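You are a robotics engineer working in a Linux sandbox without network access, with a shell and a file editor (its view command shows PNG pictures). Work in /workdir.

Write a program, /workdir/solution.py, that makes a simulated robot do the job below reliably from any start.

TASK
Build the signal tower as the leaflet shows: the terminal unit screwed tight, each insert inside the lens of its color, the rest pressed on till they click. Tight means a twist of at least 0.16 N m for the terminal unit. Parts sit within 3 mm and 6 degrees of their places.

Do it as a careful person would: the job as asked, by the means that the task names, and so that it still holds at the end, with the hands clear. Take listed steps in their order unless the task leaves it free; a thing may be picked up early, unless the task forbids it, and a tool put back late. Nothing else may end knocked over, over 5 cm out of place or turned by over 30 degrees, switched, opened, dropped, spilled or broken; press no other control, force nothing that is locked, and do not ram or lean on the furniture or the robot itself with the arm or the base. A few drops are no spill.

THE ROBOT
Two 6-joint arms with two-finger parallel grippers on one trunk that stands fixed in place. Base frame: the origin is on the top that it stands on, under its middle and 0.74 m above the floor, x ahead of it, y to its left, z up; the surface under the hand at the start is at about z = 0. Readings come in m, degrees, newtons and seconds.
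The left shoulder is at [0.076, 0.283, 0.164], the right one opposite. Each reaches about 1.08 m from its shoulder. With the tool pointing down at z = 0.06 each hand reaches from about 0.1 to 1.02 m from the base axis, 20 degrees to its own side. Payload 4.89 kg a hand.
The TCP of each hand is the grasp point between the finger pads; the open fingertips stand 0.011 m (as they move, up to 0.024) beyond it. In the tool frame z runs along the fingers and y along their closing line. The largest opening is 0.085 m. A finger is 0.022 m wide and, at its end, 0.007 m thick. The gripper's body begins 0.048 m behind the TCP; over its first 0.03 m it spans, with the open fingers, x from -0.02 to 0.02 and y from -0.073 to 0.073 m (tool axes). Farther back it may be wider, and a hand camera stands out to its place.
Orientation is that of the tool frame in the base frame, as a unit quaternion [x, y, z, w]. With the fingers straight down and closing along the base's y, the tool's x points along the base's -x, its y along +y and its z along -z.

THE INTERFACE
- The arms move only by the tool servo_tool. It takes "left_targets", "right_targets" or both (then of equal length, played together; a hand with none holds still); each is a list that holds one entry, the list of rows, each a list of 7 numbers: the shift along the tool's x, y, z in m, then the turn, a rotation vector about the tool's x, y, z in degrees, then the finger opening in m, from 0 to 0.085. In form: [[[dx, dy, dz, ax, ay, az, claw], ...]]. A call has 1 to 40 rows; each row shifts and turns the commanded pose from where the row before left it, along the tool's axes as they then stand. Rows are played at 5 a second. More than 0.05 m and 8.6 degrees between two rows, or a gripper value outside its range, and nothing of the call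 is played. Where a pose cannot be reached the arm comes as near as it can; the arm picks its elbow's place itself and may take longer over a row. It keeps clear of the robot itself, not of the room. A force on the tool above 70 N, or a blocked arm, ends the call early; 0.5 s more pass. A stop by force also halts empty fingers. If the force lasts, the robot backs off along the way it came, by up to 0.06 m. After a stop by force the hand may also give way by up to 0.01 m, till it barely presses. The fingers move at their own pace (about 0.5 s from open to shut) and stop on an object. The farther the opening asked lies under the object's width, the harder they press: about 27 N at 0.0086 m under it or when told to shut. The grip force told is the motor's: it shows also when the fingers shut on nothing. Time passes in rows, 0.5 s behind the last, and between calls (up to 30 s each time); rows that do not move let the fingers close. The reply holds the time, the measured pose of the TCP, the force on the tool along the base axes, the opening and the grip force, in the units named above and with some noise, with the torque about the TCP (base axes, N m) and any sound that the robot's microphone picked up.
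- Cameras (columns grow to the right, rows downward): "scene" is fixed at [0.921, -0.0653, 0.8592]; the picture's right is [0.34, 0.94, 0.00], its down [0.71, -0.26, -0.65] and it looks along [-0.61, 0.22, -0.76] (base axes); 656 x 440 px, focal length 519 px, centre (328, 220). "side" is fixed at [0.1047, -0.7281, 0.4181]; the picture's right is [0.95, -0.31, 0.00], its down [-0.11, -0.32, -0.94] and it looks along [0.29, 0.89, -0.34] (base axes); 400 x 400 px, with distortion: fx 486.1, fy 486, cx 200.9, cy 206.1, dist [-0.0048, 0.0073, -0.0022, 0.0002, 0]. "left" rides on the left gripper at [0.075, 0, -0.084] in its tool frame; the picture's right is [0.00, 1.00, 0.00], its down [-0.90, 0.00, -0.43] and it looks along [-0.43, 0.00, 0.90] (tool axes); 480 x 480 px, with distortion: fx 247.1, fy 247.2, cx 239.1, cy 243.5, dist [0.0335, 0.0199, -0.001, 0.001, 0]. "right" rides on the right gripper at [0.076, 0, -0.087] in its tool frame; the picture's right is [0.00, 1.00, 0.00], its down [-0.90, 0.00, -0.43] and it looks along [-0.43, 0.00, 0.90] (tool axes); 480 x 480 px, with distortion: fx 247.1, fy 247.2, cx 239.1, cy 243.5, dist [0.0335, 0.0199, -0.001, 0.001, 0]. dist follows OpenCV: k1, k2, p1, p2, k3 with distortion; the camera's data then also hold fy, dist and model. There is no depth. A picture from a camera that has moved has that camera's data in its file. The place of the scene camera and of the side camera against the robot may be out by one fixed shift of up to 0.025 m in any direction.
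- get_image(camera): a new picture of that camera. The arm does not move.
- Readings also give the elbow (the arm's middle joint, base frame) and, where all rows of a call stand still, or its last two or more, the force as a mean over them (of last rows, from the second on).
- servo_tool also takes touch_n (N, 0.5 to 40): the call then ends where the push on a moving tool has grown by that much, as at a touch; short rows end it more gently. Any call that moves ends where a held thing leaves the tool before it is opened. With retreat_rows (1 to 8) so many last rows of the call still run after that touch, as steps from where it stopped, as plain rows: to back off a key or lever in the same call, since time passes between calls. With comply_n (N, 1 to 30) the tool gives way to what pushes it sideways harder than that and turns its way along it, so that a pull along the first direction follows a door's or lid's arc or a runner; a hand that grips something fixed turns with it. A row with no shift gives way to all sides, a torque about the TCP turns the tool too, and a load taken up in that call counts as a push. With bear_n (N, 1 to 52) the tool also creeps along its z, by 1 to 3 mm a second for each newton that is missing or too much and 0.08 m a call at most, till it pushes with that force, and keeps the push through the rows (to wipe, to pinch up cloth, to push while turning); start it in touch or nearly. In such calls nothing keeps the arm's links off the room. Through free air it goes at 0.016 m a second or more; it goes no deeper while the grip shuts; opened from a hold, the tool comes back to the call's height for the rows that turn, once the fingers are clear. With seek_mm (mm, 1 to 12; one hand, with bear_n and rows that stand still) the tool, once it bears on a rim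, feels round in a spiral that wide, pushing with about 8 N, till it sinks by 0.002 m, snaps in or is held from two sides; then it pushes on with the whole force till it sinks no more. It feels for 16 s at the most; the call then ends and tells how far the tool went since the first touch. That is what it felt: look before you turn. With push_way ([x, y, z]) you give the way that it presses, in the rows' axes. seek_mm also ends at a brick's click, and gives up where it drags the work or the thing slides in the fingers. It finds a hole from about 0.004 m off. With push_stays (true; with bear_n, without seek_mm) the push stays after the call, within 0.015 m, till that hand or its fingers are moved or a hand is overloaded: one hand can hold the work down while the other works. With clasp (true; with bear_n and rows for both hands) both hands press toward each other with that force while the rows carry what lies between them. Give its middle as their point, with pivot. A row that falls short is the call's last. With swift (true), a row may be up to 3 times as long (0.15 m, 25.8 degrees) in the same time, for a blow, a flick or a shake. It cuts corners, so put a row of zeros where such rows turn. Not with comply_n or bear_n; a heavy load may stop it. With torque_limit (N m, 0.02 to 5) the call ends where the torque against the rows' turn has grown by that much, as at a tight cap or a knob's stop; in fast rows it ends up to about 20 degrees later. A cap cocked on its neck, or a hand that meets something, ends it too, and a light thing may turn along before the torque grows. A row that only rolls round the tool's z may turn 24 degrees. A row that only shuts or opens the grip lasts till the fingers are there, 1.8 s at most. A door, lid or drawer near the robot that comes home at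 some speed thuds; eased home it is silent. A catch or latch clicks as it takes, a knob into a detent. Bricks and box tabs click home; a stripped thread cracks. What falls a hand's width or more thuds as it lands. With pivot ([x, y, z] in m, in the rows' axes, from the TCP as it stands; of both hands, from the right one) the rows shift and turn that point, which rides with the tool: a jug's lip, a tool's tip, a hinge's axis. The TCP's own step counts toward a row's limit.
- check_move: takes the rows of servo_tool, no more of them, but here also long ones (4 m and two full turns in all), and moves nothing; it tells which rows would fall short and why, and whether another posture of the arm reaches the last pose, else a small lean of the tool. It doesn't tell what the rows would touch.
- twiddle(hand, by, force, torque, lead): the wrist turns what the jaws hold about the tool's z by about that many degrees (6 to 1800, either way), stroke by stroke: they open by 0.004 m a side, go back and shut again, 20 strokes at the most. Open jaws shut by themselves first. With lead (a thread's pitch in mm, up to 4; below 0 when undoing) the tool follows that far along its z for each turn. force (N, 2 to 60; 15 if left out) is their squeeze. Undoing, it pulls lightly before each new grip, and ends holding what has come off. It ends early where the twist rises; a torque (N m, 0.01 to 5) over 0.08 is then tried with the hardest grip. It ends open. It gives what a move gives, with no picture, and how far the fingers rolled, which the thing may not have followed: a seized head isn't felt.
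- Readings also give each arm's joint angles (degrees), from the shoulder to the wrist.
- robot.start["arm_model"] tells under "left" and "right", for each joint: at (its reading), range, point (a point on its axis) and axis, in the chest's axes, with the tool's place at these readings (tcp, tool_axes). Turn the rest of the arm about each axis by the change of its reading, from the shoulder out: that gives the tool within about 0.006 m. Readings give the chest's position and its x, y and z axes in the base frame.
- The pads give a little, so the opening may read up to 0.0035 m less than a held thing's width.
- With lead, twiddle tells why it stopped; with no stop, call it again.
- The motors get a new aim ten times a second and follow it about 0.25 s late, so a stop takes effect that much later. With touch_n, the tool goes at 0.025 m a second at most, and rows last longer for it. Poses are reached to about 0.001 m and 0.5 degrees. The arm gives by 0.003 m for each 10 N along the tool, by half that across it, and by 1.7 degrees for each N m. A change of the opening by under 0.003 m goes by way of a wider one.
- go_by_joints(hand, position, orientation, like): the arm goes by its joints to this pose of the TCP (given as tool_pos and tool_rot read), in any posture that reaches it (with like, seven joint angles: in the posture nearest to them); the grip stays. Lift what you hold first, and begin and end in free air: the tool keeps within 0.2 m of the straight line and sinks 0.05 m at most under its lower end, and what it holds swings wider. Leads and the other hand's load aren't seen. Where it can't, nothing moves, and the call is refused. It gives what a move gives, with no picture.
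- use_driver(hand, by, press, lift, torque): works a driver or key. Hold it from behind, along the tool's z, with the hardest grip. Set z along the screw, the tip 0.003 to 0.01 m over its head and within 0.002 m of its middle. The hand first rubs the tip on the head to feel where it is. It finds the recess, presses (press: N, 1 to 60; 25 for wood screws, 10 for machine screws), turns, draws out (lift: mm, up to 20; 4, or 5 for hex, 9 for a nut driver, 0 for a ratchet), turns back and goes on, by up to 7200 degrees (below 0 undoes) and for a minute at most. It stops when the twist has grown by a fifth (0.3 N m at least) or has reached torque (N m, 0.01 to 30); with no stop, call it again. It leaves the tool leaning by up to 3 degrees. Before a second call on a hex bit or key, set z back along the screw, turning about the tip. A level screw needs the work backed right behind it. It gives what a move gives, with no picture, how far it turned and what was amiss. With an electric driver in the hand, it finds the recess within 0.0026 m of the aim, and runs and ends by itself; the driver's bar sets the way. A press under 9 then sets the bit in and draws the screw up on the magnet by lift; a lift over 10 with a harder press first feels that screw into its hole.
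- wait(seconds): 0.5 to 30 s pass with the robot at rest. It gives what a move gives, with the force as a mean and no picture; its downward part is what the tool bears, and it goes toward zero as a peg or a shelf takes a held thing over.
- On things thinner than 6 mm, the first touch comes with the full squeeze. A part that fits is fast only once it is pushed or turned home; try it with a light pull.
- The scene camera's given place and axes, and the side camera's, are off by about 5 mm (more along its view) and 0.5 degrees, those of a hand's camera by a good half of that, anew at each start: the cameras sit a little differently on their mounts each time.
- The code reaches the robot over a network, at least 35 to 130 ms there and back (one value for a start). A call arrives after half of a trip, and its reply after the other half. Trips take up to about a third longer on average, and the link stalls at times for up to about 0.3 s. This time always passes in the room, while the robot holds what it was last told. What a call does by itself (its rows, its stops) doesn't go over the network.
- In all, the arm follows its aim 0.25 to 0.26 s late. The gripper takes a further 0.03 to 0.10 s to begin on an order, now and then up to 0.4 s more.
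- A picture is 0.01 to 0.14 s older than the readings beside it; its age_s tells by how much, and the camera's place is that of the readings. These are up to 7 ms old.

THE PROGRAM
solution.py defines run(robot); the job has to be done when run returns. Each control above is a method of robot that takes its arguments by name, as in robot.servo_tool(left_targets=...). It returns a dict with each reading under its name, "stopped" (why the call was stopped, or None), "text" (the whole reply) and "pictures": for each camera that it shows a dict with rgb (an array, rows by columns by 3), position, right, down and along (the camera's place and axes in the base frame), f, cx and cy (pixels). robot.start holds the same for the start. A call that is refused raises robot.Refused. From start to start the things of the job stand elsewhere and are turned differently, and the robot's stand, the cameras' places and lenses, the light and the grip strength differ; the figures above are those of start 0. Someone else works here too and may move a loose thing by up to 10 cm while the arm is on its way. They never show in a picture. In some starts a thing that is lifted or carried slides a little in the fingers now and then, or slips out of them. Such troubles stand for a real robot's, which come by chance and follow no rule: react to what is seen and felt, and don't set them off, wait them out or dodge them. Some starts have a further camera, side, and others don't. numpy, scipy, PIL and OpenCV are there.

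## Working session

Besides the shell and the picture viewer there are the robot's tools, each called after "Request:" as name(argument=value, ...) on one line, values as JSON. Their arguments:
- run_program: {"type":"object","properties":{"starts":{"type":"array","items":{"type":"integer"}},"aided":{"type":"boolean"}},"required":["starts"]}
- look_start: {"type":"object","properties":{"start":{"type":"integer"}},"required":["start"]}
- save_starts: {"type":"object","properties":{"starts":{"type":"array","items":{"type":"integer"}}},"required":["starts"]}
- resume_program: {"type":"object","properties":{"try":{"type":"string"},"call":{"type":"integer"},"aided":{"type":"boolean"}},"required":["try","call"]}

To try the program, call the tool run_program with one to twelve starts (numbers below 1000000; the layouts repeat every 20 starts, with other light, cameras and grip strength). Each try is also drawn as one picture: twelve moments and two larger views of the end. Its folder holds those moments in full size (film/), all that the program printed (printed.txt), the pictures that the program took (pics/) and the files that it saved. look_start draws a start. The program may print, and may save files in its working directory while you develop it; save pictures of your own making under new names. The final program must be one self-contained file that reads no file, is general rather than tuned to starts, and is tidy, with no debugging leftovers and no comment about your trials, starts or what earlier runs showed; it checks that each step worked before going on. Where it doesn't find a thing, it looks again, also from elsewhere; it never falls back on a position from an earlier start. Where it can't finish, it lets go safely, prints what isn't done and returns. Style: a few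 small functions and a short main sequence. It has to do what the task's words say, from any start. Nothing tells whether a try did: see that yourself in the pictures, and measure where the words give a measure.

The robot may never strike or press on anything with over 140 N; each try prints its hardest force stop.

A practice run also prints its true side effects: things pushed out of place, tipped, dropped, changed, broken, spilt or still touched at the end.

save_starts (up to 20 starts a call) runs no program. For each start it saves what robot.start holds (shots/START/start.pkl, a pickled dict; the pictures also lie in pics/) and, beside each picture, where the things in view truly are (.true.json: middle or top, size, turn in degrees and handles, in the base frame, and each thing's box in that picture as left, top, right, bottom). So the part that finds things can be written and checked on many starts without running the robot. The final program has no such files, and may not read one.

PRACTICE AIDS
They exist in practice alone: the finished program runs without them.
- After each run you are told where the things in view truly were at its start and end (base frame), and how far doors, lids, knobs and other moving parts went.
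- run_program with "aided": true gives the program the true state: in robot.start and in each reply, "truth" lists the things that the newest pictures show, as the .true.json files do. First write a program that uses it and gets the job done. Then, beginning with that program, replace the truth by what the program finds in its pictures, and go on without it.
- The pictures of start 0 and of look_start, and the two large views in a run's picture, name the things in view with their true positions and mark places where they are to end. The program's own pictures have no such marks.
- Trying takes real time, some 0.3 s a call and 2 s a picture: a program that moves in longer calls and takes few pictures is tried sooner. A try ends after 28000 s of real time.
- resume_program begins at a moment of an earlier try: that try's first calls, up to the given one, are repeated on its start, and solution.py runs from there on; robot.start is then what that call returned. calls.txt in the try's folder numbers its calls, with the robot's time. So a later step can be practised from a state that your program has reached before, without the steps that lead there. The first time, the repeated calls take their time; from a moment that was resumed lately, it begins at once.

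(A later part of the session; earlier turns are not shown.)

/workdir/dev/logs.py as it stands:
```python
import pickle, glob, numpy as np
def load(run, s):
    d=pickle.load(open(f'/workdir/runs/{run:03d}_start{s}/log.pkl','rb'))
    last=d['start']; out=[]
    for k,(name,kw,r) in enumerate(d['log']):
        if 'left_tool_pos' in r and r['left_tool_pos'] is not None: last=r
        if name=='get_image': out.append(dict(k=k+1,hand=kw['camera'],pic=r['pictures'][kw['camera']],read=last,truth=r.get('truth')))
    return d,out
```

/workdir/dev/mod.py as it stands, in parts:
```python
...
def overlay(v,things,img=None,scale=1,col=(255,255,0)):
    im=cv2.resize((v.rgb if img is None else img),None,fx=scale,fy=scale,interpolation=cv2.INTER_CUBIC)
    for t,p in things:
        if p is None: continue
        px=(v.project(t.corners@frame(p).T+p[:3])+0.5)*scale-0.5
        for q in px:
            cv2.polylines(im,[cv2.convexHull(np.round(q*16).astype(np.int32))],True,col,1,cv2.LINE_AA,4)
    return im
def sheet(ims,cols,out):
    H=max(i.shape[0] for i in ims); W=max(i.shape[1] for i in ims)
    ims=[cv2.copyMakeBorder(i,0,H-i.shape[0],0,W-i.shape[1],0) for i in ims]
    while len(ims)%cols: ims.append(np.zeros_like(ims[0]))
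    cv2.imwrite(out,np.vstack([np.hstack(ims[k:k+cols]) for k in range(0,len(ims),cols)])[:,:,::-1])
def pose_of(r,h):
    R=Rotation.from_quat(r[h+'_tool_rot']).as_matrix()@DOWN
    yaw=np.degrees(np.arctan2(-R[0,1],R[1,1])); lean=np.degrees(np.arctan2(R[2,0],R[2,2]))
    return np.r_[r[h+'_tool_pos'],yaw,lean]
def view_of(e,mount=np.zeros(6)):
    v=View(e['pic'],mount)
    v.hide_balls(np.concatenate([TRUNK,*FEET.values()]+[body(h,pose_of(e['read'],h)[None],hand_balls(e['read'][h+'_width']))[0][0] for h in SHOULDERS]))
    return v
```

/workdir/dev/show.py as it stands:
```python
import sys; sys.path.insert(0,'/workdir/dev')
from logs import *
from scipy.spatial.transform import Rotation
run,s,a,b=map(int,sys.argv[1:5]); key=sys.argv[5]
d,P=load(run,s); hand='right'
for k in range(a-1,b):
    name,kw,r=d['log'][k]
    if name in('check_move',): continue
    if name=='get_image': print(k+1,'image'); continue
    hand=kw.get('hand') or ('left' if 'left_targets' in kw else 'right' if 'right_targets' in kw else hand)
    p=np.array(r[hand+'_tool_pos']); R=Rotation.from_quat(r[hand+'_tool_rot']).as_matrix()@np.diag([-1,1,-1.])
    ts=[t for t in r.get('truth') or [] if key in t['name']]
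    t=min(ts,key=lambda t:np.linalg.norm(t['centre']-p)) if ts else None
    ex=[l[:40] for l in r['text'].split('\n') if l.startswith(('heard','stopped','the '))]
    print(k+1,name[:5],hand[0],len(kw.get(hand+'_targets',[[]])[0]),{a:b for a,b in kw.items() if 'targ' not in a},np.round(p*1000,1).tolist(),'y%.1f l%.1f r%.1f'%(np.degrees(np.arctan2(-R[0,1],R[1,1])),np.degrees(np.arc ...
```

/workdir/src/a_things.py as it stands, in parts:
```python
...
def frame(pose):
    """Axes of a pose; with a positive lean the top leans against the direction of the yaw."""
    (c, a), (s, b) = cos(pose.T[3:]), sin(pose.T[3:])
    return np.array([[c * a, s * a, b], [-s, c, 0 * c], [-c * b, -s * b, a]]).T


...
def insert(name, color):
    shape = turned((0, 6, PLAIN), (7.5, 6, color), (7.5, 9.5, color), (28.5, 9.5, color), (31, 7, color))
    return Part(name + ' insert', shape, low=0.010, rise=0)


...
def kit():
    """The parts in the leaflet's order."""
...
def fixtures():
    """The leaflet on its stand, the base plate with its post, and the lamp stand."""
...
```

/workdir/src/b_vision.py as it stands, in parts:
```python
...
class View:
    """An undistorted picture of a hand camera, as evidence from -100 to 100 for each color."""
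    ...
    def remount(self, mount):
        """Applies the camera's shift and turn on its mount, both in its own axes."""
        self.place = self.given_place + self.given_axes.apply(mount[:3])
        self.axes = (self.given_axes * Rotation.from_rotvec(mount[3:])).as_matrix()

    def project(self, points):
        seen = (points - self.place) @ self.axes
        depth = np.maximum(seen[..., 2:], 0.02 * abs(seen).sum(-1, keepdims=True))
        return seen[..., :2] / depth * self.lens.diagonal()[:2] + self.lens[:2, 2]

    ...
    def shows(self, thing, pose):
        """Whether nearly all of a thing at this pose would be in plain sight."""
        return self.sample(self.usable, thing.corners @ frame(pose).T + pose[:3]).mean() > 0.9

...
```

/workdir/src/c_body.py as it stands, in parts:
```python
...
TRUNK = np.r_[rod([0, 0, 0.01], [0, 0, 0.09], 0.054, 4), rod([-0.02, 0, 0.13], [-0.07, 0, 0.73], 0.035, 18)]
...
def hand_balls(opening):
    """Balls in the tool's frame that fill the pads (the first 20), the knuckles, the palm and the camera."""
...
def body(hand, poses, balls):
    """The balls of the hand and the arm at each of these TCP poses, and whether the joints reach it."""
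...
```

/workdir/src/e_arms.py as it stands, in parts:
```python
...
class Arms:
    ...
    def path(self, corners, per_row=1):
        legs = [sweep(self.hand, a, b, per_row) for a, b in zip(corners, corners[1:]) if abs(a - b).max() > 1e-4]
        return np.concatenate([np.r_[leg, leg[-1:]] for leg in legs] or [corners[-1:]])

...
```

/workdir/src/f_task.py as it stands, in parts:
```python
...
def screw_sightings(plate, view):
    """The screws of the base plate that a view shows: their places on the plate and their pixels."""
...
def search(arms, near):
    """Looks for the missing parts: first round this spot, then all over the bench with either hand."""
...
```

```bash
cd /workdir && cat runs/016_start1/printed.txt
```

```text
0 [ 1.1 -1.5 -0.1] [ 1.7 -2.2 -0.6] [ 0.9 -1.5  0.3] [ 1.1 -1.  -0.4] [ 0.8 -0.7  0.6]
0 [ 2.4 -1.6  0.1] [ 1.6 -0.9  0.8] [1.1 0.1 1. ] [ 1.1 -0.9  0.9] [ 0.4 -0.4 -0.9]
0 [ 2.2 -0.5 -2.6] [ 1.5  0.  -0.9] [ 1.5 -0.2  0.7] [ 1.7 -1.5  0.8] [ 2.2 -0.5  1.3]
1 [0.6 3.9 0.8] [ 1.  -0.2  0.2] [ 0.6 -0.6  1.1] [ 1.1 -0.3  1.2] [ 1.1 -0.2  0.3]
1 [ 1.4 -0.9  2.3] [ 2.2 -0.2  1.2] [ 2.  -0.2  1.1] [2.4 0.2 0.4] [ 0.9  0.  -0.1]
1 [ 2.5 -1.  -0.7] [ 1.5 -0.3 -0.8] [ 1.7  0.  -0.6] [ 0.7 -0.5 -0.3] [ 0.6 -0.2 -0.4]
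2 [ 0.4 -0.9 -0.2] [ 1.5 -1.3 -0.6] [ 1.7 -1.3 -0.3]
2 [ 2.3 -0.3 -0.6] [ 1.7 -0.5 -0.1] [ 1.1 -1.2  0. ]
2 [ 2.6 -0.8 -0.1] [ 0.3 -1.1 -0.8] [ 1.  -0.2 -0.9]
3 [ 0.9 -0.5 -1.1] [0.  0.1 0.5] [ 0.1 -1.3  0.7] [-0.1  0.2 -0.4] [0.4 1.1 0.4]
3 [ 0.2 -0.4  0.6] [ 1.   0.2 -0.3] [ 0.5 -0.7 -1.3] [-0.4  0.3  0.9] [-0.3  0.5 -0.1]
3 [ 1.2 -1.3 -0.5] [ 0.  -0.5 -0.7] [ 0.6 -0.2  0.1] [-0.1  0.9  1.2] [-0.2  0.8 -0.8]
0 [ 0.  -0.2  0.8] [-0.1 -0.2  1.5] [0.4 0.9 1.2] [0.5 0.8 0. ] [1.2 0.4 0.3]
0 [-1.7 -0.3 -0.7] [-0.5  1.2 -0.7] [0.  0.4 0.3] [-0.6  0.   1. ] [-0.6  0.  -0.3]
0 [ 0.7 -0.3 -0.5] [-0.1  0.7  0.6] [-0.7 -0.2  0.4] [-1.1  0.7  0.5] [-0.9  0.5  0.3]
1 [-1.8  2.3 -1.3] [0.  0.6 0.1] [-0.3  0.6 -0.8] [0.6 1.1 0.4] [-0.5  1.4  0.3]
1 [ 0.2 -0.4 -0.5] [1.1 0.7 0.4] [ 0.1  1.2 -0.1] [0.2 1.1 0.4] [-0.2  0.7  0.1]
1 [ 0.6 -0.3 -0.4] [0.2 0.3 0.2] [-0.8  1.6 -0.4] [0.1 1.2 0.4] [-0.1  0.  -1. ]
2 [-0.4  0.6  0.6] [ 0.7  1.6 -1.1] [-1.2  0.3 -0.7]
2 [-0.2  0.8 -1.5] [ 0.3  0.8 -0.4] [0.2 2.  0.3]
2 [-2.   0.4 -0.6] [-0.3  0.9 -0.7] [-0.8  1.2 -0.7]
3 [-1.   0.1 -1.8] [-0.2 -0.5  0.4] [-0.5  0.4  0.1] [-0.5  0.4  0.1] [0.8 0.7 0.2]
3 [-1.9  0.6 -2.2] [ 0.9 -0.2 -0. ] [-0.4  0.7  0.7] [0.2 0.2 0.4] [ 0.4  0.2 -0.6]
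3 [ 0.7  1.3 -1.3] [-0.5 -0.2  1.1] [-1.3  0.3 -1. ] [ 0.2 -0.5  0.6] [ 0.6  0.2 -0.5]
0 [-2.1 -0.4  0.6] [-0.7 -0.4  1.1] [-0.3 -1.8  0.4] [ 0.  -1.2 -0.1] [-1.4 -0.4 -0.6]
0 [ 1.3 -1.1 -2. ] [ 1.2 -0.7 -1. ] [-0.2 -0.8 -0.4] [ 0.6 -1.3 -0.1] [-0.8 -1.6  0.3]
0 [-0.6 -0.6 -0.7] [-1.1 -0.5  0.3] [-0.5 -0.4 -0.4] [-0.5 -0.2  0. ] [-0.8 -1.1 -0.8]
1 [ 0.4 -2.1 -0. ] [ 0.1 -2.8 -0.5] [-0.1 -0.9 -0.2] [ 0.7 -1.6 -0.4] [-0.6 -2.1 -1.3]
1 [-1.6 -0.1  0.8] [-0.5 -1.2 -0.8] [ 0.5 -1.7 -0.6] [-0.2 -1.4 -0.2] [-0.8 -0.7 -0.9]
1 [-0.6 -0.6  0.9] [ 0.6 -1.8 -1.2] [-0.1 -1.8 -0.7] [-0.4 -2.1 -0.8] [-0.3 -1.3 -1. ]
2 [ 0.  -2.3 -1.6] [-1.6 -1.1 -0.7] [-1.3 -2.  -1.1]
2 [ 0.2 -1.7 -0. ] [-1.3 -2.1 -0.1] [-1.4 -2.1  0.3]
2 [-0.9 -2.   0.2] [-0.6 -2.5 -0.4] [-1.3 -2.1 -0.6]
3 [-1.5 -4.  -1.1] [ 0.9 -0.5 -0.1] [ 0.1 -0.2 -0. ] [ 0.   1.4 -0.3] [-0.7  0.6  0.7]
3 [ 1. -3. -0.] [-0.9 -0.3 -0.2] [-0.2  0.5 -0.3] [-0.8 -0.5 -0.3] [-0.7  0.3 -0.4]
3 [-1.1 -1.  -2.5] [-0.3  0.5  0.6] [ 0.2 -1.   0.6] [-0.6 -0.2 -0.3] [-0.6 -0.2 -0.3]
```

```bash
cd /workdir && python3 dev/show.py 15 2 278 287 cap; python3 - <<'EOF'
import sys; sys.path.insert(0,'/workdir/dev')
from logs import *
d,P=load(15,2)
for k in (279,280,281,282,284,285):
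    print(k+1,[(t['name'][:4],t['centre'],t['tilt']) for t in d['log'][k][2]['truth'] if abs(t['centre'][0]-.26)<.01 and abs(t['centre'][1]+.05)<.01])
print(d['log'][281][2]['text'][-400:])
EOF
python3 dev/show.py 15 7 232 242 lens; python3 dev/show.py 15 5 286 320 buzz
```

```text
278 servo r 2 {} [261.2, -50.3, 328.5] y45.0 l0.1 r-0.0 F [-0.4, -0.2, -0.3] w 0.0542 ([261, -50, 315], 1) 
279 servo r 2 {} [259.7, -48.5, 287.1] y45.0 l0.1 r-0.0 F [-0.2, 0.6, -0.5] w 0.0542 ([260, -48, 273], 1) 
280 servo r 3 {} [260.5, -50.3, 269.0] y45.0 l0.1 r-0.0 F [-0.1, -0.6, 0.5] w 0.0542 ([261, -50, 255], 1) 
281 servo r 12 {'touch_n': 17} [260.1, -50.1, 252.0] y45.0 l0.1 r0.5 F [-1.3, 0.2, 1.1] w 0.0542 ([260, -50, 238], 0) ['heard: snap', 'stopped in row 12 (right hand): the forc']
282 servo r 1 {} [261.4, -50.8, 251.8] y45.0 l0.3 r-0.1 F [-0.4, 0.4, 0.7] w 0.0776 ([260, -50, 238], 0) ['heard: pop']
283 servo r 2 {} [261.2, -51.8, 303.3] y45.0 l0.2 r0.2 F [0.4, -0.5, -0.4] w 0.0776 ([260, -50, 238], 0) 
284 servo r 1 {} [260.7, -49.2, 290.6] y45.0 l-0.1 r-0.1 F [0.0, 0.0, -0.1] w 0.0 ([260, -50, 238], 0) 
285 servo r 16 {'touch_n': 15} [260.3, -48.9, 272.0] y45.0 l-0.1 r-0.1 F [-0.6, -0.3, 1.2] w 0.0 ([261, -50, 238], 0) ['stopped in row 15 (right hand): the forc']
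286 servo r 2 {} [259.5, -49.4, 300.2] y45.0 l0.5 r0.0 F [-0.2, 0.4, -0.5] w 0.0 ([261, -50, 238], 0) 
280 [('led ', [0.26, -0.05, 0.082], 0), ('led ', [0.26, -0.05, 0.126], 0), ('led ', [0.26, -0.05, 0.17], 0), ('term', [0.26, -0.05, 0.052], 0), ('lens', [0.26, -0.05, 0.092], 0), ('lens', [0.26, -0.05, 0.136], 0), ('lens', [0.26, -0.05, 0.18], 0), ('buzz', [0.26, -0.05, 0.217], 0), ('top ', [0.261, -0.05, 0.255], 1)]
281 [('led ', [0.26, -0.05, 0.082], 0), ('led ', [0.26, -0.05, 0.126], 0), ('led ', [0.26, -0.05, 0.17], 0), ('term', [0.26, -0.05, 0.052], 0), ('lens', [0.26, -0.05, 0.092], 0), ('lens', [0.26, -0.05, 0.136], 0), ('lens', [0.26, -0.05, 0.18], 0), ('buzz', [0.26, -0.05, 0.217], 0), ('top ', [0.26, -0.05, 0.238], 0)]
282 [('led ', [0.26, -0.05, 0.082], 0), ('led ', [0.26, -0.05, 0.126], 0), ('led ', [0.26, -0.05, 0.17], 0), ('term', [0.26, -0.05, 0.052], 0), ('lens', [0.26, -0.05, 0.092], 0), ('lens', [0.26, -0.05, 0.136], 0), ('lens', [0.26, -0.05, 0.18], 0), ('buzz', [0.26, -0.05, 0.217], 0), ('top ', [0.26, -0.05, 0.238], 0)]
283 [('led ', [0.26, -0.05, 0.082], 0), ('led ', [0.26, -0.05, 0.126], 0), ('led ', [0.26, -0.05, 0.17], 0), ('term', [0.26, -0.05, 0.052], 0), ('lens', [0.26, -0.05, 0.092], 0), ('lens', [0.26, -0.05, 0.136], 0), ('lens', [0.26, -0.05, 0.18], 0), ('buzz', [0.26, -0.05, 0.217], 0), ('top ', [0.26, -0.05, 0.238], 0)]
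285 [('led ', [0.26, -0.05, 0.082], 0), ('led ', [0.26, -0.05, 0.126], 0), ('led ', [0.26, -0.05, 0.17], 0), ('term', [0.26, -0.05, 0.052], 0), ('lens', [0.26, -0.05, 0.092], 0), ('lens', [0.26, -0.05, 0.136], 0), ('lens', [0.26, -0.05, 0.18], 0), ('buzz', [0.261, -0.05, 0.217], 0), ('top ', [0.261, -0.05, 0.238], 0)]
286 [('led ', [0.26, -0.05, 0.082], 0), ('led ', [0.26, -0.05, 0.126], 0), ('led ', [0.26, -0.05, 0.17], 0), ('term', [0.26, -0.05, 0.052], 0), ('lens', [0.26, -0.05, 0.092], 0), ('lens', [0.26, -0.05, 0.136], 0), ('lens', [0.26, -0.05, 0.18], 0), ('buzz', [0.26, -0.05, 0.217], 0), ('top ', [0.261, -0.05, 0.238], 0)]
ht_mean force: [-0.21, -0.11, 0.36]
right_wrist_torque: [-0.02, -0.02, 0.01]
right_width: 0.0776
right_finger_force: 0.2
right_joint angles: [42.8, -11.5, 0.0, 114.4, 103.2, 90.0, -2.1]
right_elbow: [-0.008, -0.4718, 0.5801]
right joints allow a turn about the tool's z of: [170.0, -170.0]
chest position: [-0.0, 0.0, 0.1639]
chest axes: [[1.0, 0.0, 0.0], [0.0, 1.0, 0.0], [0.0, 0.0, 1.0]]
heard: pop
232 servo l 3 {} [165.8, -26.2, 110.3] y-59.6 l-0.2 r0.0 F [0.4, 0.7, -1.1] w 0.0535 ([166, -26, 100], 0) 
234 servo l 7 {} [337.5, 21.9, 220.3] y-45.2 l-0.2 r-0.1 F [-0.3, -0.6, 0.4] w 0.0528 ([338, 22, 204], 0) 
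235 image
236 servo l 2 {} [309.1, 50.7, 220.6] y-45.2 l-0.1 r-0.1 F [-0.3, -0.1, -0.5] w 0.0528 ([309, 51, 204], 0) 
237 servo l 2 {} [310.8, 50.1, 180.8] y-44.9 l-0.4 r-0.2 F [0.1, 0.5, 0.0] w 0.0528 ([311, 50, 164], 0) 
238 servo l 3 {} [310.6, 50.3, 164.4] y-44.9 l-0.4 r-0.2 F [0.6, 1.1, -0.2] w 0.0528 ([311, 50, 148], 0) 
239 servo l 13 {'touch_n': 17} [310.3, 49.9, 152.3] y-44.9 l-0.3 r0.0 F [-1.2, -0.5, 1.3] w 0.0528 ([310, 50, 136], 0) ['heard: snap', 'stopped in row 11 (left hand): the force']
240 servo l 4 {} [310.2, 49.2, 227.2] y-44.9 l-0.4 r-0.0 F [-0.1, -0.3, -1.1] w 0.0528 ([310, 49, 210], 0) ['heard: pop']
242 servo l 8 {} [124.9, 105.6, 109.7] y-59.8 l-0.3 r0.3 F [-0.6, -0.4, -0.7] w 0.0528 ([125, 106, 93], 0) 
286 servo l 16 {} [114.2, 33.6, 100.9] y-135.0 l0.0 r0.0 F [0.3, 0.3, 0.4] w 0.0852 ([111, 32, 19], 0) 
287 image
288 servo l 1 {} [114.2, 33.7, 100.9] y-135.0 l0.0 r0.1 F [0.2, 0.6, 0.2] w 0.0772 ([111, 32, 19], 0) 
289 servo l 1 {} [110.7, 31.1, 81.0] y-135.0 l-0.1 r0.0 F [-1.2, 1.0, -0.4] w 0.0772 ([111, 32, 19], 0) 
290 servo l 12 {'touch_n': 5} [113.0, 32.2, 26.2] y-135.0 l0.0 r0.0 F [-0.1, 0.8, 0.1] w 0.0772 ([111, 32, 19], 0) 
291 servo l 1 {} [112.3, 32.5, 25.2] y-135.0 l0.0 r0.1 F [-0.4, -0.4, 0.5] w 0.0772 ([111, 32, 19], 0) 
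292 servo l 1 {} [112.1, 32.5, 25.1] y-135.0 l0.0 r0.0 F [0.7, -0.5, 0.7] w 0.0542 ([112, 32, 19], 0) 
293 servo l 4 {} [113.0, 32.0, 101.2] y-135.0 l0.0 r0.0 F [-0.4, 0.0, -0.2] w 0.0534 ([111, 20, 33], 98) 
295 servo l 10 {} [113.2, 32.8, 108.2] y-135.0 l0.0 r0.1 F [0.1, 0.3, 0.0] w 0.0 ([108, 8, 27], 90) ['stopped in row 2 (left hand): the held t']
296 wait l 0 {'seconds': 0.5} [113.1, 33.0, 107.7] y-135.0 l0.0 r0.0 F [-0.5, -0.4, 0.6] w 0.0 ([108, 8, 27], 90) 
297 servo l 1 {} [113.1, 33.0, 107.7] y-135.0 l0.0 r0.0 F [1.0, -0.9, 0.0] w 0.0852 ([108, 8, 27], 90) 
298 servo l 3 {} [113.4, 33.8, 167.2] y-135.0 l0.0 r0.1 F [0.1, 0.1, -0.8] w 0.0852 ([108, 8, 27], 90) 
300 servo l 10 {} [214.7, 64.6, 294.8] y-161.9 l0.2 r-0.1 F [-0.7, 0.5, -0.9] w 0.0852 ([108, 8, 27], 90) 
301 image
303 servo l 14 {} [63.0, 128.1, 293.3] y-62.1 l-0.1 r0.1 F [0.7, 0.8, 0.5] w 0.0852 ([108, 8, 27], 90) 
304 image
306 servo l 9 {} [107.3, 8.4, 115.5] y-117.4 l14.8 r0.2 F [-0.4, 0.4, 0.1] w 0.0852 ([108, 8, 27], 90) 
307 image
308 servo l 1 {} [106.7, 9.1, 114.9] y-117.4 l14.8 r0.2 F [0.4, -0.4, 0.1] w 0.0772 ([108, 8, 27], 90) 
309 servo l 3 {} [108.3, 9.1, 94.5] y-105.2 l15.2 r0.2 F [-0.5, -0.5, 0.1] w 0.0772 ([108, 8, 27], 90) 
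310 servo l 11 {'touch_n': 5} [106.0, 10.1, 39.4] y-105.3 l14.8 r-0.5 F [-0.1, 0.3, 0.2] w 0.0772 ([108, 8, 27], 90) 
311 servo l 1 {} [105.7, 10.4, 39.3] y-105.2 l15.2 r0.2 F [0.4, 0.3, -0.5] w 0.0772 ([108, 8, 27], 90) 
312 servo l 1 {} [105.6, 10.4, 40.3] y-105.3 l15.3 r0.2 F [0.6, 0.3, 0.7] w 0.0546 ([105, 6, 27], 90) 
313 servo l 3 {} [106.2, 8.8, 114.6] y-105.2 l14.9 r0.2 F [0.2, -0.1, 0.1] w 0.0546 ([105, 4, 101], 89) 
315 servo l 13 {} [152.6, -181.7, 115.0] y-119.9 l15.3 r-0.2 F [0.2, 0.6, -1.7] w 0.0535 ([150, -187, 101], 90) 
316 image
317 servo l 3 {} [148.6, -182.0, 59.7] y-119.9 l15.3 r-0.2 F [1.0, 0.2, -1.7] w 0.0535 ([146, -187, 46], 90) 
318 servo l 14 {'touch_n': 3} [150.9, -184.8, 50.1] y-119.8 l15.6 r1.2 F [-1.3, 1.0, -0.7] w 0.0535 ([149, -190, 36], 90) ['the left forearm leant on something, up ', 'stopped in row 12 (left hand): the arm w']
319 servo l 1 {} [151.2, -184.8, 49.5] y-119.7 l15.4 r1.1 F [-0.3, -1.0, -0.6] w 0.0778 ([159, -198, 27], 90) ['the left forearm leant on something, up ']
320 servo l 3 {} [151.3, -184.0, 123.2] y-119.8 l15.7 r0.1 F [-0.4, 0.4, -0.1] w 0.0778 ([157, -197, 27], 90) ['the left forearm leant on something, up ']
```

```bash
cd /workdir && ls runs/015_start5/film runs/015_start5/pics | head -40; cat > tmp/t6.py <<'EOF'
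import sys; sys.path.insert(0,'dev')
from mod import *; from logs import *
np.set_printoptions(suppress=True,linewidth=200,precision=3)
d,P=load(15,5)
for k in (316,317):
    r=d['log'][k][2]
    p=pose_of(r,'left'); B,ok=body('left',p[None],hand_balls(0.054)); B=B[0]
    print(p, r['left_elbow'], r['left_joint angles']); print(B[-19:])
    D=np.linalg.norm(B[:,None,:3]-TRUNK[None,:,:3],axis=2)-B[:,None,3]-TRUNK[None,:,3]
    i,j=np.unravel_index(D.argmin(),D.shape); print(D.min(),i,B[i],TRUNK[j])
print(d['log'][317][2]['text'][-700:])
for s in range(10):
    d,P=load(15,s); print(s,[ (h,max(r.get(h+'_finger_force') or 0 for _,_,r in d['log'])) for h in ('left','right')], d['start']['chest position'])
EOF
python3 tmp/t6.py
```

```text
runs/015_start5/film:
00_0s.png
01_22s.png
02_57s.png
03_84s.png
04_135s.png
05_161s.png
06_258s.png
07_303s.png
08_383s.png
09_462s.png
10_575s.png
11_655s.png

runs/015_start5/pics:
000_left.json
000_left.png
000_right.json
000_right.png
000_scene.json
000_scene.png
000_side.json
000_side.png
013_left.json
013_left.png
016_left.json
016_left.png
020_left.json
020_left.png
023_left.json
023_left.png
027_left.json
027_left.png
031_left.json
031_left.png
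034_left.json
034_left.png
038_left.json
038_left.png
041_left.json
[   0.149   -0.182    0.06  -119.865   15.274] [0.1287, 0.2644, 0.5562] [63.7, 23.2, 0.0, 111.7, 143.3, 77.2, -55.2]
[[ 0.137 -0.038  0.278  0.062]
 [ 0.158 -0.082  0.286  0.062]
 [ 0.18  -0.127  0.293  0.062]
 [ 0.257  0.021  0.278  0.08 ]
 [ 0.197 -0.008  0.278  0.08 ]
 [ 0.137 -0.038  0.278  0.08 ]
 [ 0.134  0.27   0.555  0.07 ]
 [ 0.154  0.229  0.509  0.07 ]
 [ 0.175  0.187  0.463  0.07 ]
 [ 0.195  0.146  0.416  0.07 ]
 [ 0.216  0.104  0.37   0.07 ]
 [ 0.236  0.063  0.324  0.07 ]
 [ 0.257  0.021  0.278  0.07 ]
 [-0.06   0.361  0.164  0.075]
 [-0.045  0.331  0.242  0.075]
 [-0.031  0.301  0.32   0.075]
 [-0.016  0.271  0.398  0.075]
 [-0.001  0.241  0.477  0.075]
 [ 0.014  0.211  0.555  0.075]]
0.05775161757396789 39 [ 0.137 -0.038  0.278  0.08 ] [-0.032  0.     0.271  0.035]
[   0.151   -0.185    0.05  -119.772   15.573] [0.1322, 0.2606, 0.55] [63.8, 24.3, 0.0, 112.4, 146.5, 77.7, -55.1]
[[ 0.139 -0.04   0.268  0.062]
 [ 0.161 -0.084  0.276  0.062]
 [ 0.183 -0.128  0.283  0.062]
 [ 0.259  0.02   0.268  0.08 ]
 [ 0.199 -0.01   0.268  0.08 ]
 [ 0.139 -0.04   0.268  0.08 ]
 [ 0.138  0.263  0.551  0.07 ]
 [ 0.158  0.222  0.504  0.07 ]
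 [ 0.179  0.182  0.457  0.07 ]
 [ 0.199  0.141  0.409  0.07 ]
 [ 0.219  0.101  0.362  0.07 ]
 [ 0.239  0.06   0.315  0.07 ]
 [ 0.259  0.02   0.268  0.07 ]
 [-0.06   0.36   0.164  0.075]
 [-0.044  0.329  0.241  0.075]
 [-0.029  0.297  0.319  0.075]
 [-0.013  0.266  0.396  0.075]
 [ 0.003  0.234  0.474  0.075]
 [ 0.018  0.203  0.551  0.075]]
0.06054138188376966 39 [ 0.139 -0.04   0.268  0.08 ] [-0.032  0.     0.271  0.035]
l_rot: [0.953, 0.301, -0.002, -0.001]
right_ft_force: [0.7, -1.4, -0.1]
right_wrist_torque: [0.04, -0.02, 0.0]
right_width: 0.0853
right_finger_force: 0.1
right_joint angles: [-165.4, -18.4, 0.0, 100.2, 82.1, 90.1, -20.4]
right_elbow: [0.1898, -0.3946, 0.5668]
left joints allow a turn about the tool's z of: [120.0, -230.0]
the left forearm leant on something, up to 79 N
chest position: [-0.0, 0.0001, 0.164]
chest axes: [[1.0, 0.0, 0.0001], [0.0, 1.0, 0.0], [-0.0001, 0.0, 1.0]]
head pan, tilt: [0.2, 69.2]
hardest press of base, trunk or arm so far: 78 N
stops so far: 1
stopped in row 12 (left hand): the arm was blocked (forearm on something outside); the commanded pose is now the measured one
0 [('left', 0.2), ('right', 27.6)] [0.0, 0.0, 0.164]
1 [('left', 33.4), ('right', 33.4)] [0.0, -0.0, 0.164]
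2 [('left', 45.2), ('right', 45.4)] [-0.0, 0.0, 0.1639]
3 [('left', 0.2), ('right', 23.6)] [-0.0001, -0.0001, 0.1639]
4 [('left', 43.3), ('right', 43.3)] [-0.0, -0.0001, 0.164]
5 [('left', 26.3), ('right', 26.4)] [-0.0, 0.0001, 0.164]
6 [('left', 0.2), ('right', 32.4)] [0.0002, -0.0001, 0.164]
7 [('left', 33.3), ('right', 33.4)] [0.0, -0.0, 0.164]
8 [('left', 38.6), ('right', 38.3)] [-0.0, 0.0001, 0.164]
9 [('left', 0.3), ('right', 39.6)] [0.0001, 0.0002, 0.164]
```

```bash
cd /workdir && python3 dev/show.py 15 9 96 165 insert | cut -c1-190
```

```text
96 servo r 2 {} [261.8, 100.7, 127.9] y-26.4 l-0.2 r0.2 F [0.3, 0.2, 0.4] w 0.0003 ([307, 36, 10], 90) 
98 servo r 9 {} [308.8, 21.0, 104.2] y-78.4 l-29.9 r-0.2 F [0.0, -0.2, 0.2] w 0.0848 ([307, 36, 10], 90) 
99 image
100 servo r 1 {} [308.5, 21.0, 103.9] y-78.8 l-29.9 r0.1 F [-0.8, 0.2, -0.1] w 0.0437 ([307, 36, 10], 90) 
101 servo r 1 {} [312.1, 21.2, 78.2] y-77.3 l-30.4 r0.0 F [0.5, -0.1, -1.0] w 0.0437 ([307, 36, 10], 90) 
102 servo r 10 {'touch_n': 5} [311.2, 20.6, 29.1] y-77.3 l-29.7 r0.1 F [0.6, -0.2, -0.1] w 0.0437 ([307, 36, 10], 90) 
103 servo r 1 {} [311.2, 20.5, 29.2] y-77.3 l-29.7 r0.1 F [-0.5, -0.7, -1.3] w 0.0437 ([307, 36, 10], 90) 
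104 servo r 1 {} [311.2, 20.5, 29.2] y-77.3 l-29.7 r0.1 F [-0.9, -0.3, 0.9] w 0.0192 ([308, 36, 10], 90) 
105 servo r 4 {} [311.0, 18.7, 104.3] y-77.5 l-30.1 r-0.3 F [-0.2, -0.1, -0.4] w 0.0192 ([308, 35, 84], 90) 
107 servo r 14 {} [278.3, 91.6, 173.7] y-30.0 l60.1 r-0.0 F [-0.9, 0.2, -1.4] w 0.0192 ([296, 82, 157], 1) 
108 image
109 servo r 2 {} [243.0, 109.5, 172.3] y-30.0 l60.1 r0.1 F [0.3, -0.1, -0.2] w 0.0192 ([261, 100, 156], 1) 
110 servo r 2 {} [244.5, 110.6, 133.1] y-30.0 l60.4 r0.0 F [0.2, -0.2, 0.0] w 0.0192 ([262, 101, 117], 1) 
111 servo r 3 {} [243.5, 109.5, 115.9] y-30.1 l60.4 r-0.1 F [-1.0, 0.6, -0.7] w 0.0192 ([261, 100, 100], 1) 
112 servo r 13 {'touch_n': 3.5} [243.3, 109.5, 103.0] y-30.1 l60.4 r-0.1 F [0.0, 0.4, 0.5] w 0.0188 ([260, 100, 87], 1) ['stopped in row 9 (right hand): the force']
113 servo r 3 {} [243.6, 109.9, 176.9] y-30.1 l60.4 r-0.1 F [0.4, 0.2, -0.2] w 0.0188 ([261, 100, 161], 1) 
115 servo r 13 {} [138.4, 215.4, 106.4] y-30.1 l-30.0 r0.2 F [0.9, 0.0, 0.0] w 0.0188 ([124, 223, 87], 90) 
116 image
117 servo r 3 {} [138.6, 216.7, 49.2] y-30.0 l-29.9 r0.0 F [0.0, -0.5, 0.3] w 0.0188 ([125, 225, 29], 90) 
118 servo r 15 {'touch_n': 3} [137.2, 215.0, 29.5] y-30.0 l-29.8 r0.1 F [-0.6, 0.5, 0.5] w 0.0188 ([123, 223, 10], 90) ['stopped in row 13 (right hand): the forc']
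119 servo r 1 {} [137.1, 215.0, 29.4] y-30.0 l-29.5 r-0.2 F [0.3, 0.8, 0.7] w 0.0426 ([121, 220, 10], 90) 
120 servo r 3 {} [136.5, 214.9, 103.9] y-30.1 l-29.6 r0.4 F [-0.8, 0.2, 0.2] w 0.0426 ([121, 220, 10], 90) 
122 servo r 2 {} [138.6, 214.1, 103.9] y-30.0 l-37.3 r-0.2 F [-0.5, 0.2, 0.1] w 0.0846 ([121, 220, 10], 90) 
123 image
124 servo r 1 {} [138.6, 214.1, 104.0] y-30.0 l-37.2 r-0.3 F [0.3, -0.5, 0.4] w 0.0428 ([121, 220, 10], 90) 
125 servo r 2 {} [137.8, 210.9, 78.4] y-29.5 l-37.7 r-0.2 F [0.2, -0.3, -0.3] w 0.0428 ([121, 220, 10], 90) 
126 servo r 10 {'touch_n': 5} [138.7, 211.6, 29.3] y-29.8 l-37.5 r0.1 F [-0.2, -0.6, -0.6] w 0.0428 ([121, 220, 10], 90) 
127 servo r 1 {} [137.7, 210.9, 29.4] y-29.8 l-37.5 r0.2 F [0.7, -0.1, -0.3] w 0.0428 ([121, 220, 10], 90) 
128 servo r 1 {} [137.7, 210.9, 29.4] y-29.8 l-37.5 r0.2 F [0.1, 0.6, 0.1] w 0.0187 ([121, 220, 10], 89) 
129 servo r 3 {} [137.4, 210.8, 104.6] y-29.8 l-37.3 r0.2 F [-0.3, -0.2, -1.2] w 0.0187 ([121, 220, 85], 89) 
131 servo r 13 {} [278.1, 90.3, 173.1] y-30.2 l52.2 r-0.2 F [0.4, 0.3, 0.2] w 0.0187 ([295, 80, 154], 0) 
132 image
133 servo r 2 {} [242.5, 109.3, 173.8] y-29.6 l52.8 r0.1 F [-0.1, 0.0, -0.8] w 0.0187 ([260, 99, 155], 1) 
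134 servo r 2 {} [242.4, 111.1, 134.1] y-30.1 l52.2 r-0.1 F [0.0, -0.1, -0.2] w 0.0187 ([260, 101, 115], 0) 
135 servo r 3 {} [244.2, 110.0, 117.3] y-30.1 l52.4 r-0.0 F [0.2, 0.1, -0.6] w 0.0187 ([261, 100, 98], 0) 
136 servo r 13 {'touch_n': 3.5} [243.7, 110.0, 106.0] y-30.1 l52.4 r-0.0 F [-0.2, 0.9, -0.1] w 0.0187 ([261, 100, 87], 0) ['stopped in row 9 (right hand): the force']
137 servo r 3 {} [245.3, 110.9, 181.9] y-30.1 l52.5 r-0.0 F [0.3, -0.4, -0.4] w 0.0187 ([262, 101, 163], 1) 
139 servo r 13 {} [137.6, 213.5, 101.8] y-29.7 l-37.3 r-0.1 F [-0.3, 0.1, 0.0] w 0.0187 ([121, 223, 82], 89) 
140 image
141 servo r 3 {} [140.2, 215.2, 50.5] y-30.2 l-37.6 r0.1 F [0.1, -0.3, -0.8] w 0.0187 ([124, 225, 31], 90) 
142 servo r 15 {'touch_n': 3} [139.3, 216.0, 29.1] y-30.1 l-37.6 r0.0 F [0.0, 0.6, 1.1] w 0.0187 ([123, 226, 10], 90) ['stopped in row 13 (right hand): the forc']
143 servo r 1 {} [138.6, 216.7, 29.4] y-30.1 l-37.6 r0.0 F [-0.2, 0.7, -0.4] w 0.0431 ([121, 223, 10], 90) 
144 servo r 3 {} [137.7, 217.7, 103.3] y-30.2 l-37.1 r-0.1 F [1.4, 0.0, -0.9] w 0.0431 ([121, 223, 10], 90) 
146 servo r 2 {} [139.7, 215.2, 103.7] y-29.7 l-37.7 r0.2 F [0.3, -0.2, 0.4] w 0.0854 ([121, 223, 10], 90) 
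147 image
148 servo r 1 {} [139.7, 215.1, 103.5] y-29.7 l-37.6 r0.2 F [-0.2, 0.1, -0.3] w 0.0434 ([121, 223, 10], 90) 
149 servo r 1 {} [137.6, 214.9, 79.5] y-29.5 l-37.8 r-0.0 F [-0.3, 0.0, 0.3] w 0.0434 ([121, 223, 10], 90) 
150 servo r 11 {'touch_n': 5} [136.5, 212.7, 27.8] y-29.6 l-37.6 r-0.2 F [-0.2, -0.6, 0.1] w 0.0434 ([121, 223, 10], 90) 
151 servo r 1 {} [137.0, 214.6, 29.4] y-29.6 l-37.6 r-0.1 F [0.1, 0.3, -0.5] w 0.0434 ([121, 223, 10], 90) 
152 servo r 1 {} [137.0, 214.4, 29.1] y-29.6 l-37.4 r0.1 F [0.1, -1.0, 0.1] w 0.0187 ([121, 223, 10], 89) 
153 servo r 3 {} [135.6, 214.0, 102.8] y-29.6 l-37.3 r0.1 F [0.3, 0.2, 0.1] w 0.0187 ([119, 223, 83], 89) 
155 servo r 13 {} [279.1, 91.5, 176.2] y-29.9 l52.4 r-0.4 F [-0.4, -0.3, 0.1] w 0.0187 ([296, 82, 158], 2) 
156 image
157 servo r 2 {} [243.2, 108.7, 174.6] y-29.8 l52.7 r0.1 F [-0.8, 0.1, -0.2] w 0.0187 ([260, 99, 156], 1) 
158 servo r 2 {} [243.9, 109.8, 133.4] y-29.8 l52.7 r0.1 F [0.4, 0.3, -0.3] w 0.0187 ([261, 100, 115], 1) 
159 servo r 3 {} [243.8, 111.1, 117.1] y-29.9 l52.7 r0.1 F [0.1, -0.1, 0.4] w 0.0187 ([261, 101, 98], 1) 
160 servo r 12 {'touch_n': 3.5} [243.3, 110.8, 100.2] y-30.4 l52.4 r-0.4 F [-0.1, -0.5, 0.7] w 0.0187 ([260, 101, 82], 2) ['stopped in row 11 (right hand): the forc']
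161 servo r 1 {} [243.3, 110.8, 100.1] y-30.4 l52.4 r-0.4 F [0.8, 0.0, -0.2] w 0.0436 ([260, 100, 82], 0) 
162 servo r 3 {} [243.6, 111.0, 175.0] y-30.3 l52.1 r0.4 F [-0.1, 0.3, -0.4] w 0.0436 ([260, 100, 82], 0) 
164 servo r 28 {} [296.5, 219.2, 110.8] y59.9 l0.0 r-0.4 F [-0.2, -1.0, -0.1] w 0.0851 ([260, 100, 82], 0) 
165 image
```

```bash
cd /workdir && cat >> dev/logs.py <<'EOF'
import re
def mounts(run,s):
    M={}
    for l in open(f'/workdir/runs/{run:03d}_start{s}/printed.txt'):
        m=re.search(r'CAL (\w+) \d+ \[(.*?)\] \[(.*?)\]',l)
        if m: M[m[1]]=np.r_[np.array(m[2].split(),float)/1000,np.radians(np.array(m[3].split(),float))]
    return M
def steps(run,s):
    """call number -> name of the part being built"""
    out=[]
    for l in open(f'/workdir/runs/{run:03d}_start{s}/printed.txt'):
        m=re.match(r'\[\s*(\d+) t=\d+\] hover (.*) (left|right)$',l.strip())
        if m: out.append((int(m[1]),m[2]))
    return out
EOF
cat > tmp/gather.py <<'EOF'
import sys; sys.path.insert(0,'dev')
from mod import *; from logs import *
NAME={'insert':'led insert','lens':'lens module','unit':'terminal unit','buzzer':'buzzer','cap':'top cap'}
K={p.name:p for p in kit()}; out=[]
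for s in range(10):
    d,P=load(15,s); M=mounts(15,s); S=steps(15,s)
    for e in P:
        names=[n for k,n in S if k<e['k']]
        if not names: continue
        name=names[-1]; part=K[name]; h=e['hand']; tool=pose_of(e['read'],h); w=e['read'][h+'_width']
        ts=[t for t in e['truth'] if t['name']==NAME[name.split()[-1]]]
        if not ts: continue
        t=min(ts,key=lambda t:np.linalg.norm(np.array(t['centre'])-tool[:3]))
        if t['tilt']>3 or np.linalg.norm(t['centre']-tool[:3])>0.11: continue
        pose=np.r_[t['centre'],tool[3],0]; held=w<0.07
        if not held: pose[2]=part.height/2
        out.append(dict(s=s,k=e['k'],name=name,held=held,pose=pose,pic=e['pic'],mount=M[h],tool=tool,w=w,hand=h,truth=e['truth']))
pickle.dump(out,open('tmp/close.pkl','wb'))
import collections; print(collections.Counter((o['name'].split()[-1],o['held']) for o in out))
EOF
python3 tmp/gather.py
cat > tmp/t7.py <<'EOF'
import sys; sys.path.insert(0,'dev')
from mod import *; import pickle
C=pickle.load(open('tmp/close.pkl','rb')); K={p.name:p for p in kit()}
ims=[]
for name,held,w in (('terminal unit',1,80),('red lens',1,80),('buzzer',1,80),('top cap',1,80),('red insert',1,40),('terminal unit',0,53),('red lens',0,53),('buzzer',0,53),('top cap',0,53),('red insert',0,27)):
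    o=[o for o in C if o['name']==name and o['held']==held and o['s']==int(sys.argv[1])][0]
    v=View(o['pic'],o['mount']); c=v.project(o['pose'][:3]).astype(int); S=320//(2*w)
    v.rgb=(255*(v.rgb/255)**0.6).astype(np.uint8)
    for im in (cv2.resize(v.rgb,None,fx=S,fy=S,interpolation=cv2.INTER_CUBIC),overlay(v,[(K[name],o['pose'])],scale=S)):
        ims.append(im[(c[1]-w)*S:(c[1]+w)*S,(c[0]-w)*S:(c[0]+w)*S])
sheet(ims[0:10:2]+ims[1:10:2]+ims[10::2]+ims[11::2],5,'tmp/a.png')
EOF
python3 tmp/t7.py 4
```

```text
Counter({('insert', True): 62, ('insert', False): 44, ('lens', False): 34, ('lens', True): 32, ('unit', True): 14, ('unit', False): 13, ('buzzer', False): 10, ('buzzer', True): 10, ('cap', False): 10, ('cap', True): 10})
```

View /workdir/tmp/a.png

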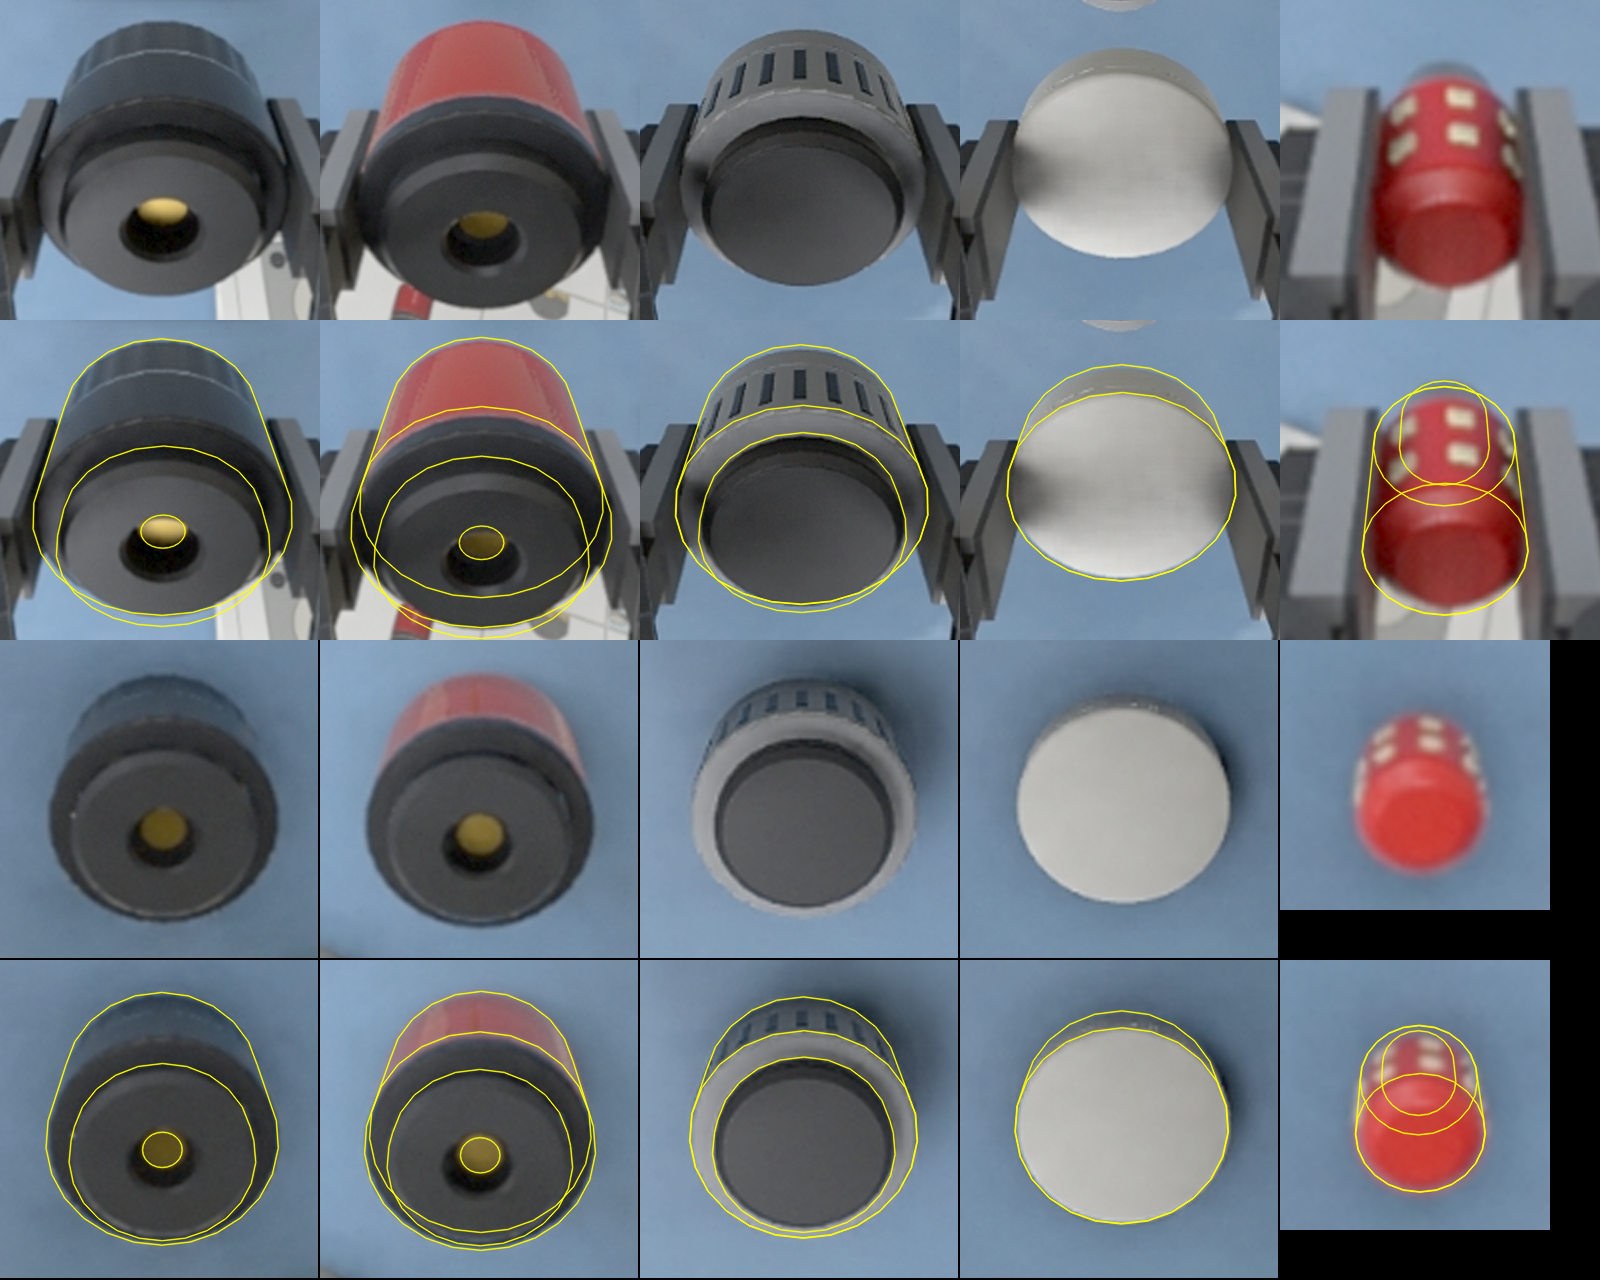

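```bash
cd /workdir && cat > tmp/t8.py <<'EOF'
import sys; sys.path.insert(0,'dev')
from mod import *; from logs import *
np.set_printoptions(suppress=True,linewidth=200,precision=2)
ALL=[]
for s in range(10):
    d,P=load(15,s); M=mounts(15,s); S=steps(15,s)
    stand=[t for t in d['log'][-1][2]['truth'] if 'term' in t['name']] or [t for t in d['log'][-5][2]['truth'] if 'term' in t['name']]
    plate=fixtures()[1]; plate.pose=np.r_[np.round(stand[0]['centre'][:2],2),0.022,0,0]
    for h in ('left','right'):
        vs=[view_of(e,M[h]) for e in P if e['k']<=S[0][0] and e['hand']==h]
        sg=[x for v in vs if v.shows(plate,plate.pose) for x in screw_sightings(plate,v)]
        def misses(x):
            for v in vs: v.remount(x[:6])
            axes=frame(np.array([0,0,0,x[8],0]))
            return np.r_[np.ravel([v.project(axes@(p*[x[9],x[9],1]+[0,0,x[10]])+[*x[6:8],0])-px for v,p,px in sg]),30*x[:6]]
        x0=np.r_[M[h],plate.pose[[0,1,3]],1,0]
        b=optimize.least_squares(misses,x0,loss='soft_l1',f_scale=0.3,x_scale='jac')
        b0=optimize.least_squares(lambda y:misses(np.r_[y,1,0]),x0[:9],loss='soft_l1',f_scale=0.3,x_scale='jac')
        print(s,h[0],len(sg),'fixed',b0.x[:3]*1000,np.degrees(b0.x[3:6]),(b0.x[6:8]-plate.pose[:2])*1000,'rms %.2f'%b0.fun[:-6].std(),'| free',b.x[:3]*1000,'spacing %.2f z %.1f'%(32.6*b.x[9],8.6+b.x[10]*1000),'rms %.2f'%b.fun[:-6].std())
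EOF
python3 tmp/t8.py
```

```text
0 l 35 fixed [-0.31  3.93 -7.67] [-0.1   0.35  0.1 ] [-0.22  0.24] rms 0.23 | free [ -0.17   3.06 -10.04] spacing 32.95 z 8.7 rms 0.18
0 r 29 fixed [ 1.17  2.42 -1.06] [0.18 0.12 0.06] [-0.54 -0.41] rms 0.24 | free [ 1.74  2.   -3.87] spacing 32.94 z 9.2 rms 0.21
1 l 22 fixed [-0.72 -0.31 -6.08] [ 0.42 -0.24  0.4 ] [0.27 0.81] rms 0.22 | free [-0.75 -0.89 -8.85] spacing 32.93 z 9.1 rms 0.21
1 r 31 fixed [-0.14  4.31  0.81] [0.49 0.01 0.01] [0.08 0.35] rms 0.22 | free [-0.18  4.   -1.75] spacing 32.90 z 9.3 rms 0.19
2 l 33 fixed [-0.43  1.99  2.14] [0.25 0.05 0.11] [ 0.36 -0.46] rms 0.28 | free [-0.32  0.65 -1.21] spacing 33.09 z 8.7 rms 0.18
2 r 31 fixed [1.11 1.01 7.1 ] [ 0.15 -0.26  0.24] [0.13 0.23] rms 0.30 | free [ 0.78 -0.09  2.87] spacing 33.18 z 9.1 rms 0.24
3 l 27 fixed [1.54 4.83 1.68] [0.19 0.35 0.26] [-0.11  0.02] rms 0.24 | free [ 1.89  4.18 -2.32] spacing 33.05 z 9.6 rms 0.18
3 r 31 fixed [-1.67 -2.89 11.07] [ 0.37 -0.12  0.08] [ 0.01 -0.2 ] rms 0.24 | free [-1.24 -3.86  8.48] spacing 33.02 z 8.6 rms 0.17
4 l 33 fixed [-1.29  2.34  3.64] [0.29 0.55 0.01] [ 0.32 -0.29] rms 0.25 | free [-1.22  1.48  0.63] spacing 33.01 z 9.0 rms 0.18
4 r 29 fixed [-0.57 -0.5   2.67] [0.14 0.41 0.05] [0.23 0.32] rms 0.29 | free [-0.04 -1.06 -0.51] spacing 33.00 z 9.3 rms 0.24
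5 l 19 fixed [-1.04  1.94  1.27] [ 0.22 -0.44 -0.23] [0.43 0.1 ] rms 0.16 | free [-0.99  1.8  -0.32] spacing 32.74 z 9.3 rms 0.15
5 r 20 fixed [ 3.69 -2.39 11.64] [ 0.19 -0.14 -0.07] [0.75 0.39] rms 0.16 | free [ 3.6  -2.8   9.81] spacing 32.77 z 9.5 rms 0.15
6 l 32 fixed [-1.74 -1.65 -3.65] [ 0.45 -0.18  0.07] [ 0.54 -0.25] rms 0.22 | free [-2.02 -2.36 -5.69] spacing 32.89 z 8.8 rms 0.18
6 r 32 fixed [-3.5  -0.71  6.59] [ 0.1  -0.35  0.11] [-0.29  0.01] rms 0.22 | free [-3.33 -1.57  3.89] spacing 32.97 z 8.9 rms 0.16
7 l 34 fixed [-1.21  2.82  7.52] [ 0.11 -0.09 -0.04] [-0.07  0.07] rms 0.31 | free [-1.48  1.81  4.41] spacing 33.07 z 8.9 rms 0.22
7 r 26 fixed [-1.12 -1.39 -1.82] [0.29 0.07 0.1 ] [ 0.43 -0.  ] rms 0.20 | free [-1.24 -2.42 -6.1 ] spacing 33.13 z 9.5 rms 0.15
8 l 26 fixed [-0.59  1.9   2.29] [ 0.37  0.29 -0.32] [0.51 0.06] rms 0.18 | free [-0.67  0.98 -0.85] spacing 33.01 z 9.0 rms 0.16
8 r 25 fixed [0.42 2.12 0.2 ] [ 0.51  0.27 -0.15] [-0.03  0.12] rms 0.14 | free [ 0.51  1.53 -2.24] spacing 32.91 z 9.0 rms 0.13
9 l 29 fixed [-1.81  1.44  7.03] [ 0.27  0.26 -0.37] [ 0.37 -0.25] rms 0.25 | free [-1.01  0.3   2.81] spacing 33.18 z 8.9 rms 0.18
9 r 27 fixed [ 0.5   4.35 -0.55] [ 0.26 -0.02 -0.26] [0.38 0.22] rms 0.19 | free [ 0.98  3.2  -4.21] spacing 33.10 z 8.8 rms 0.15
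```

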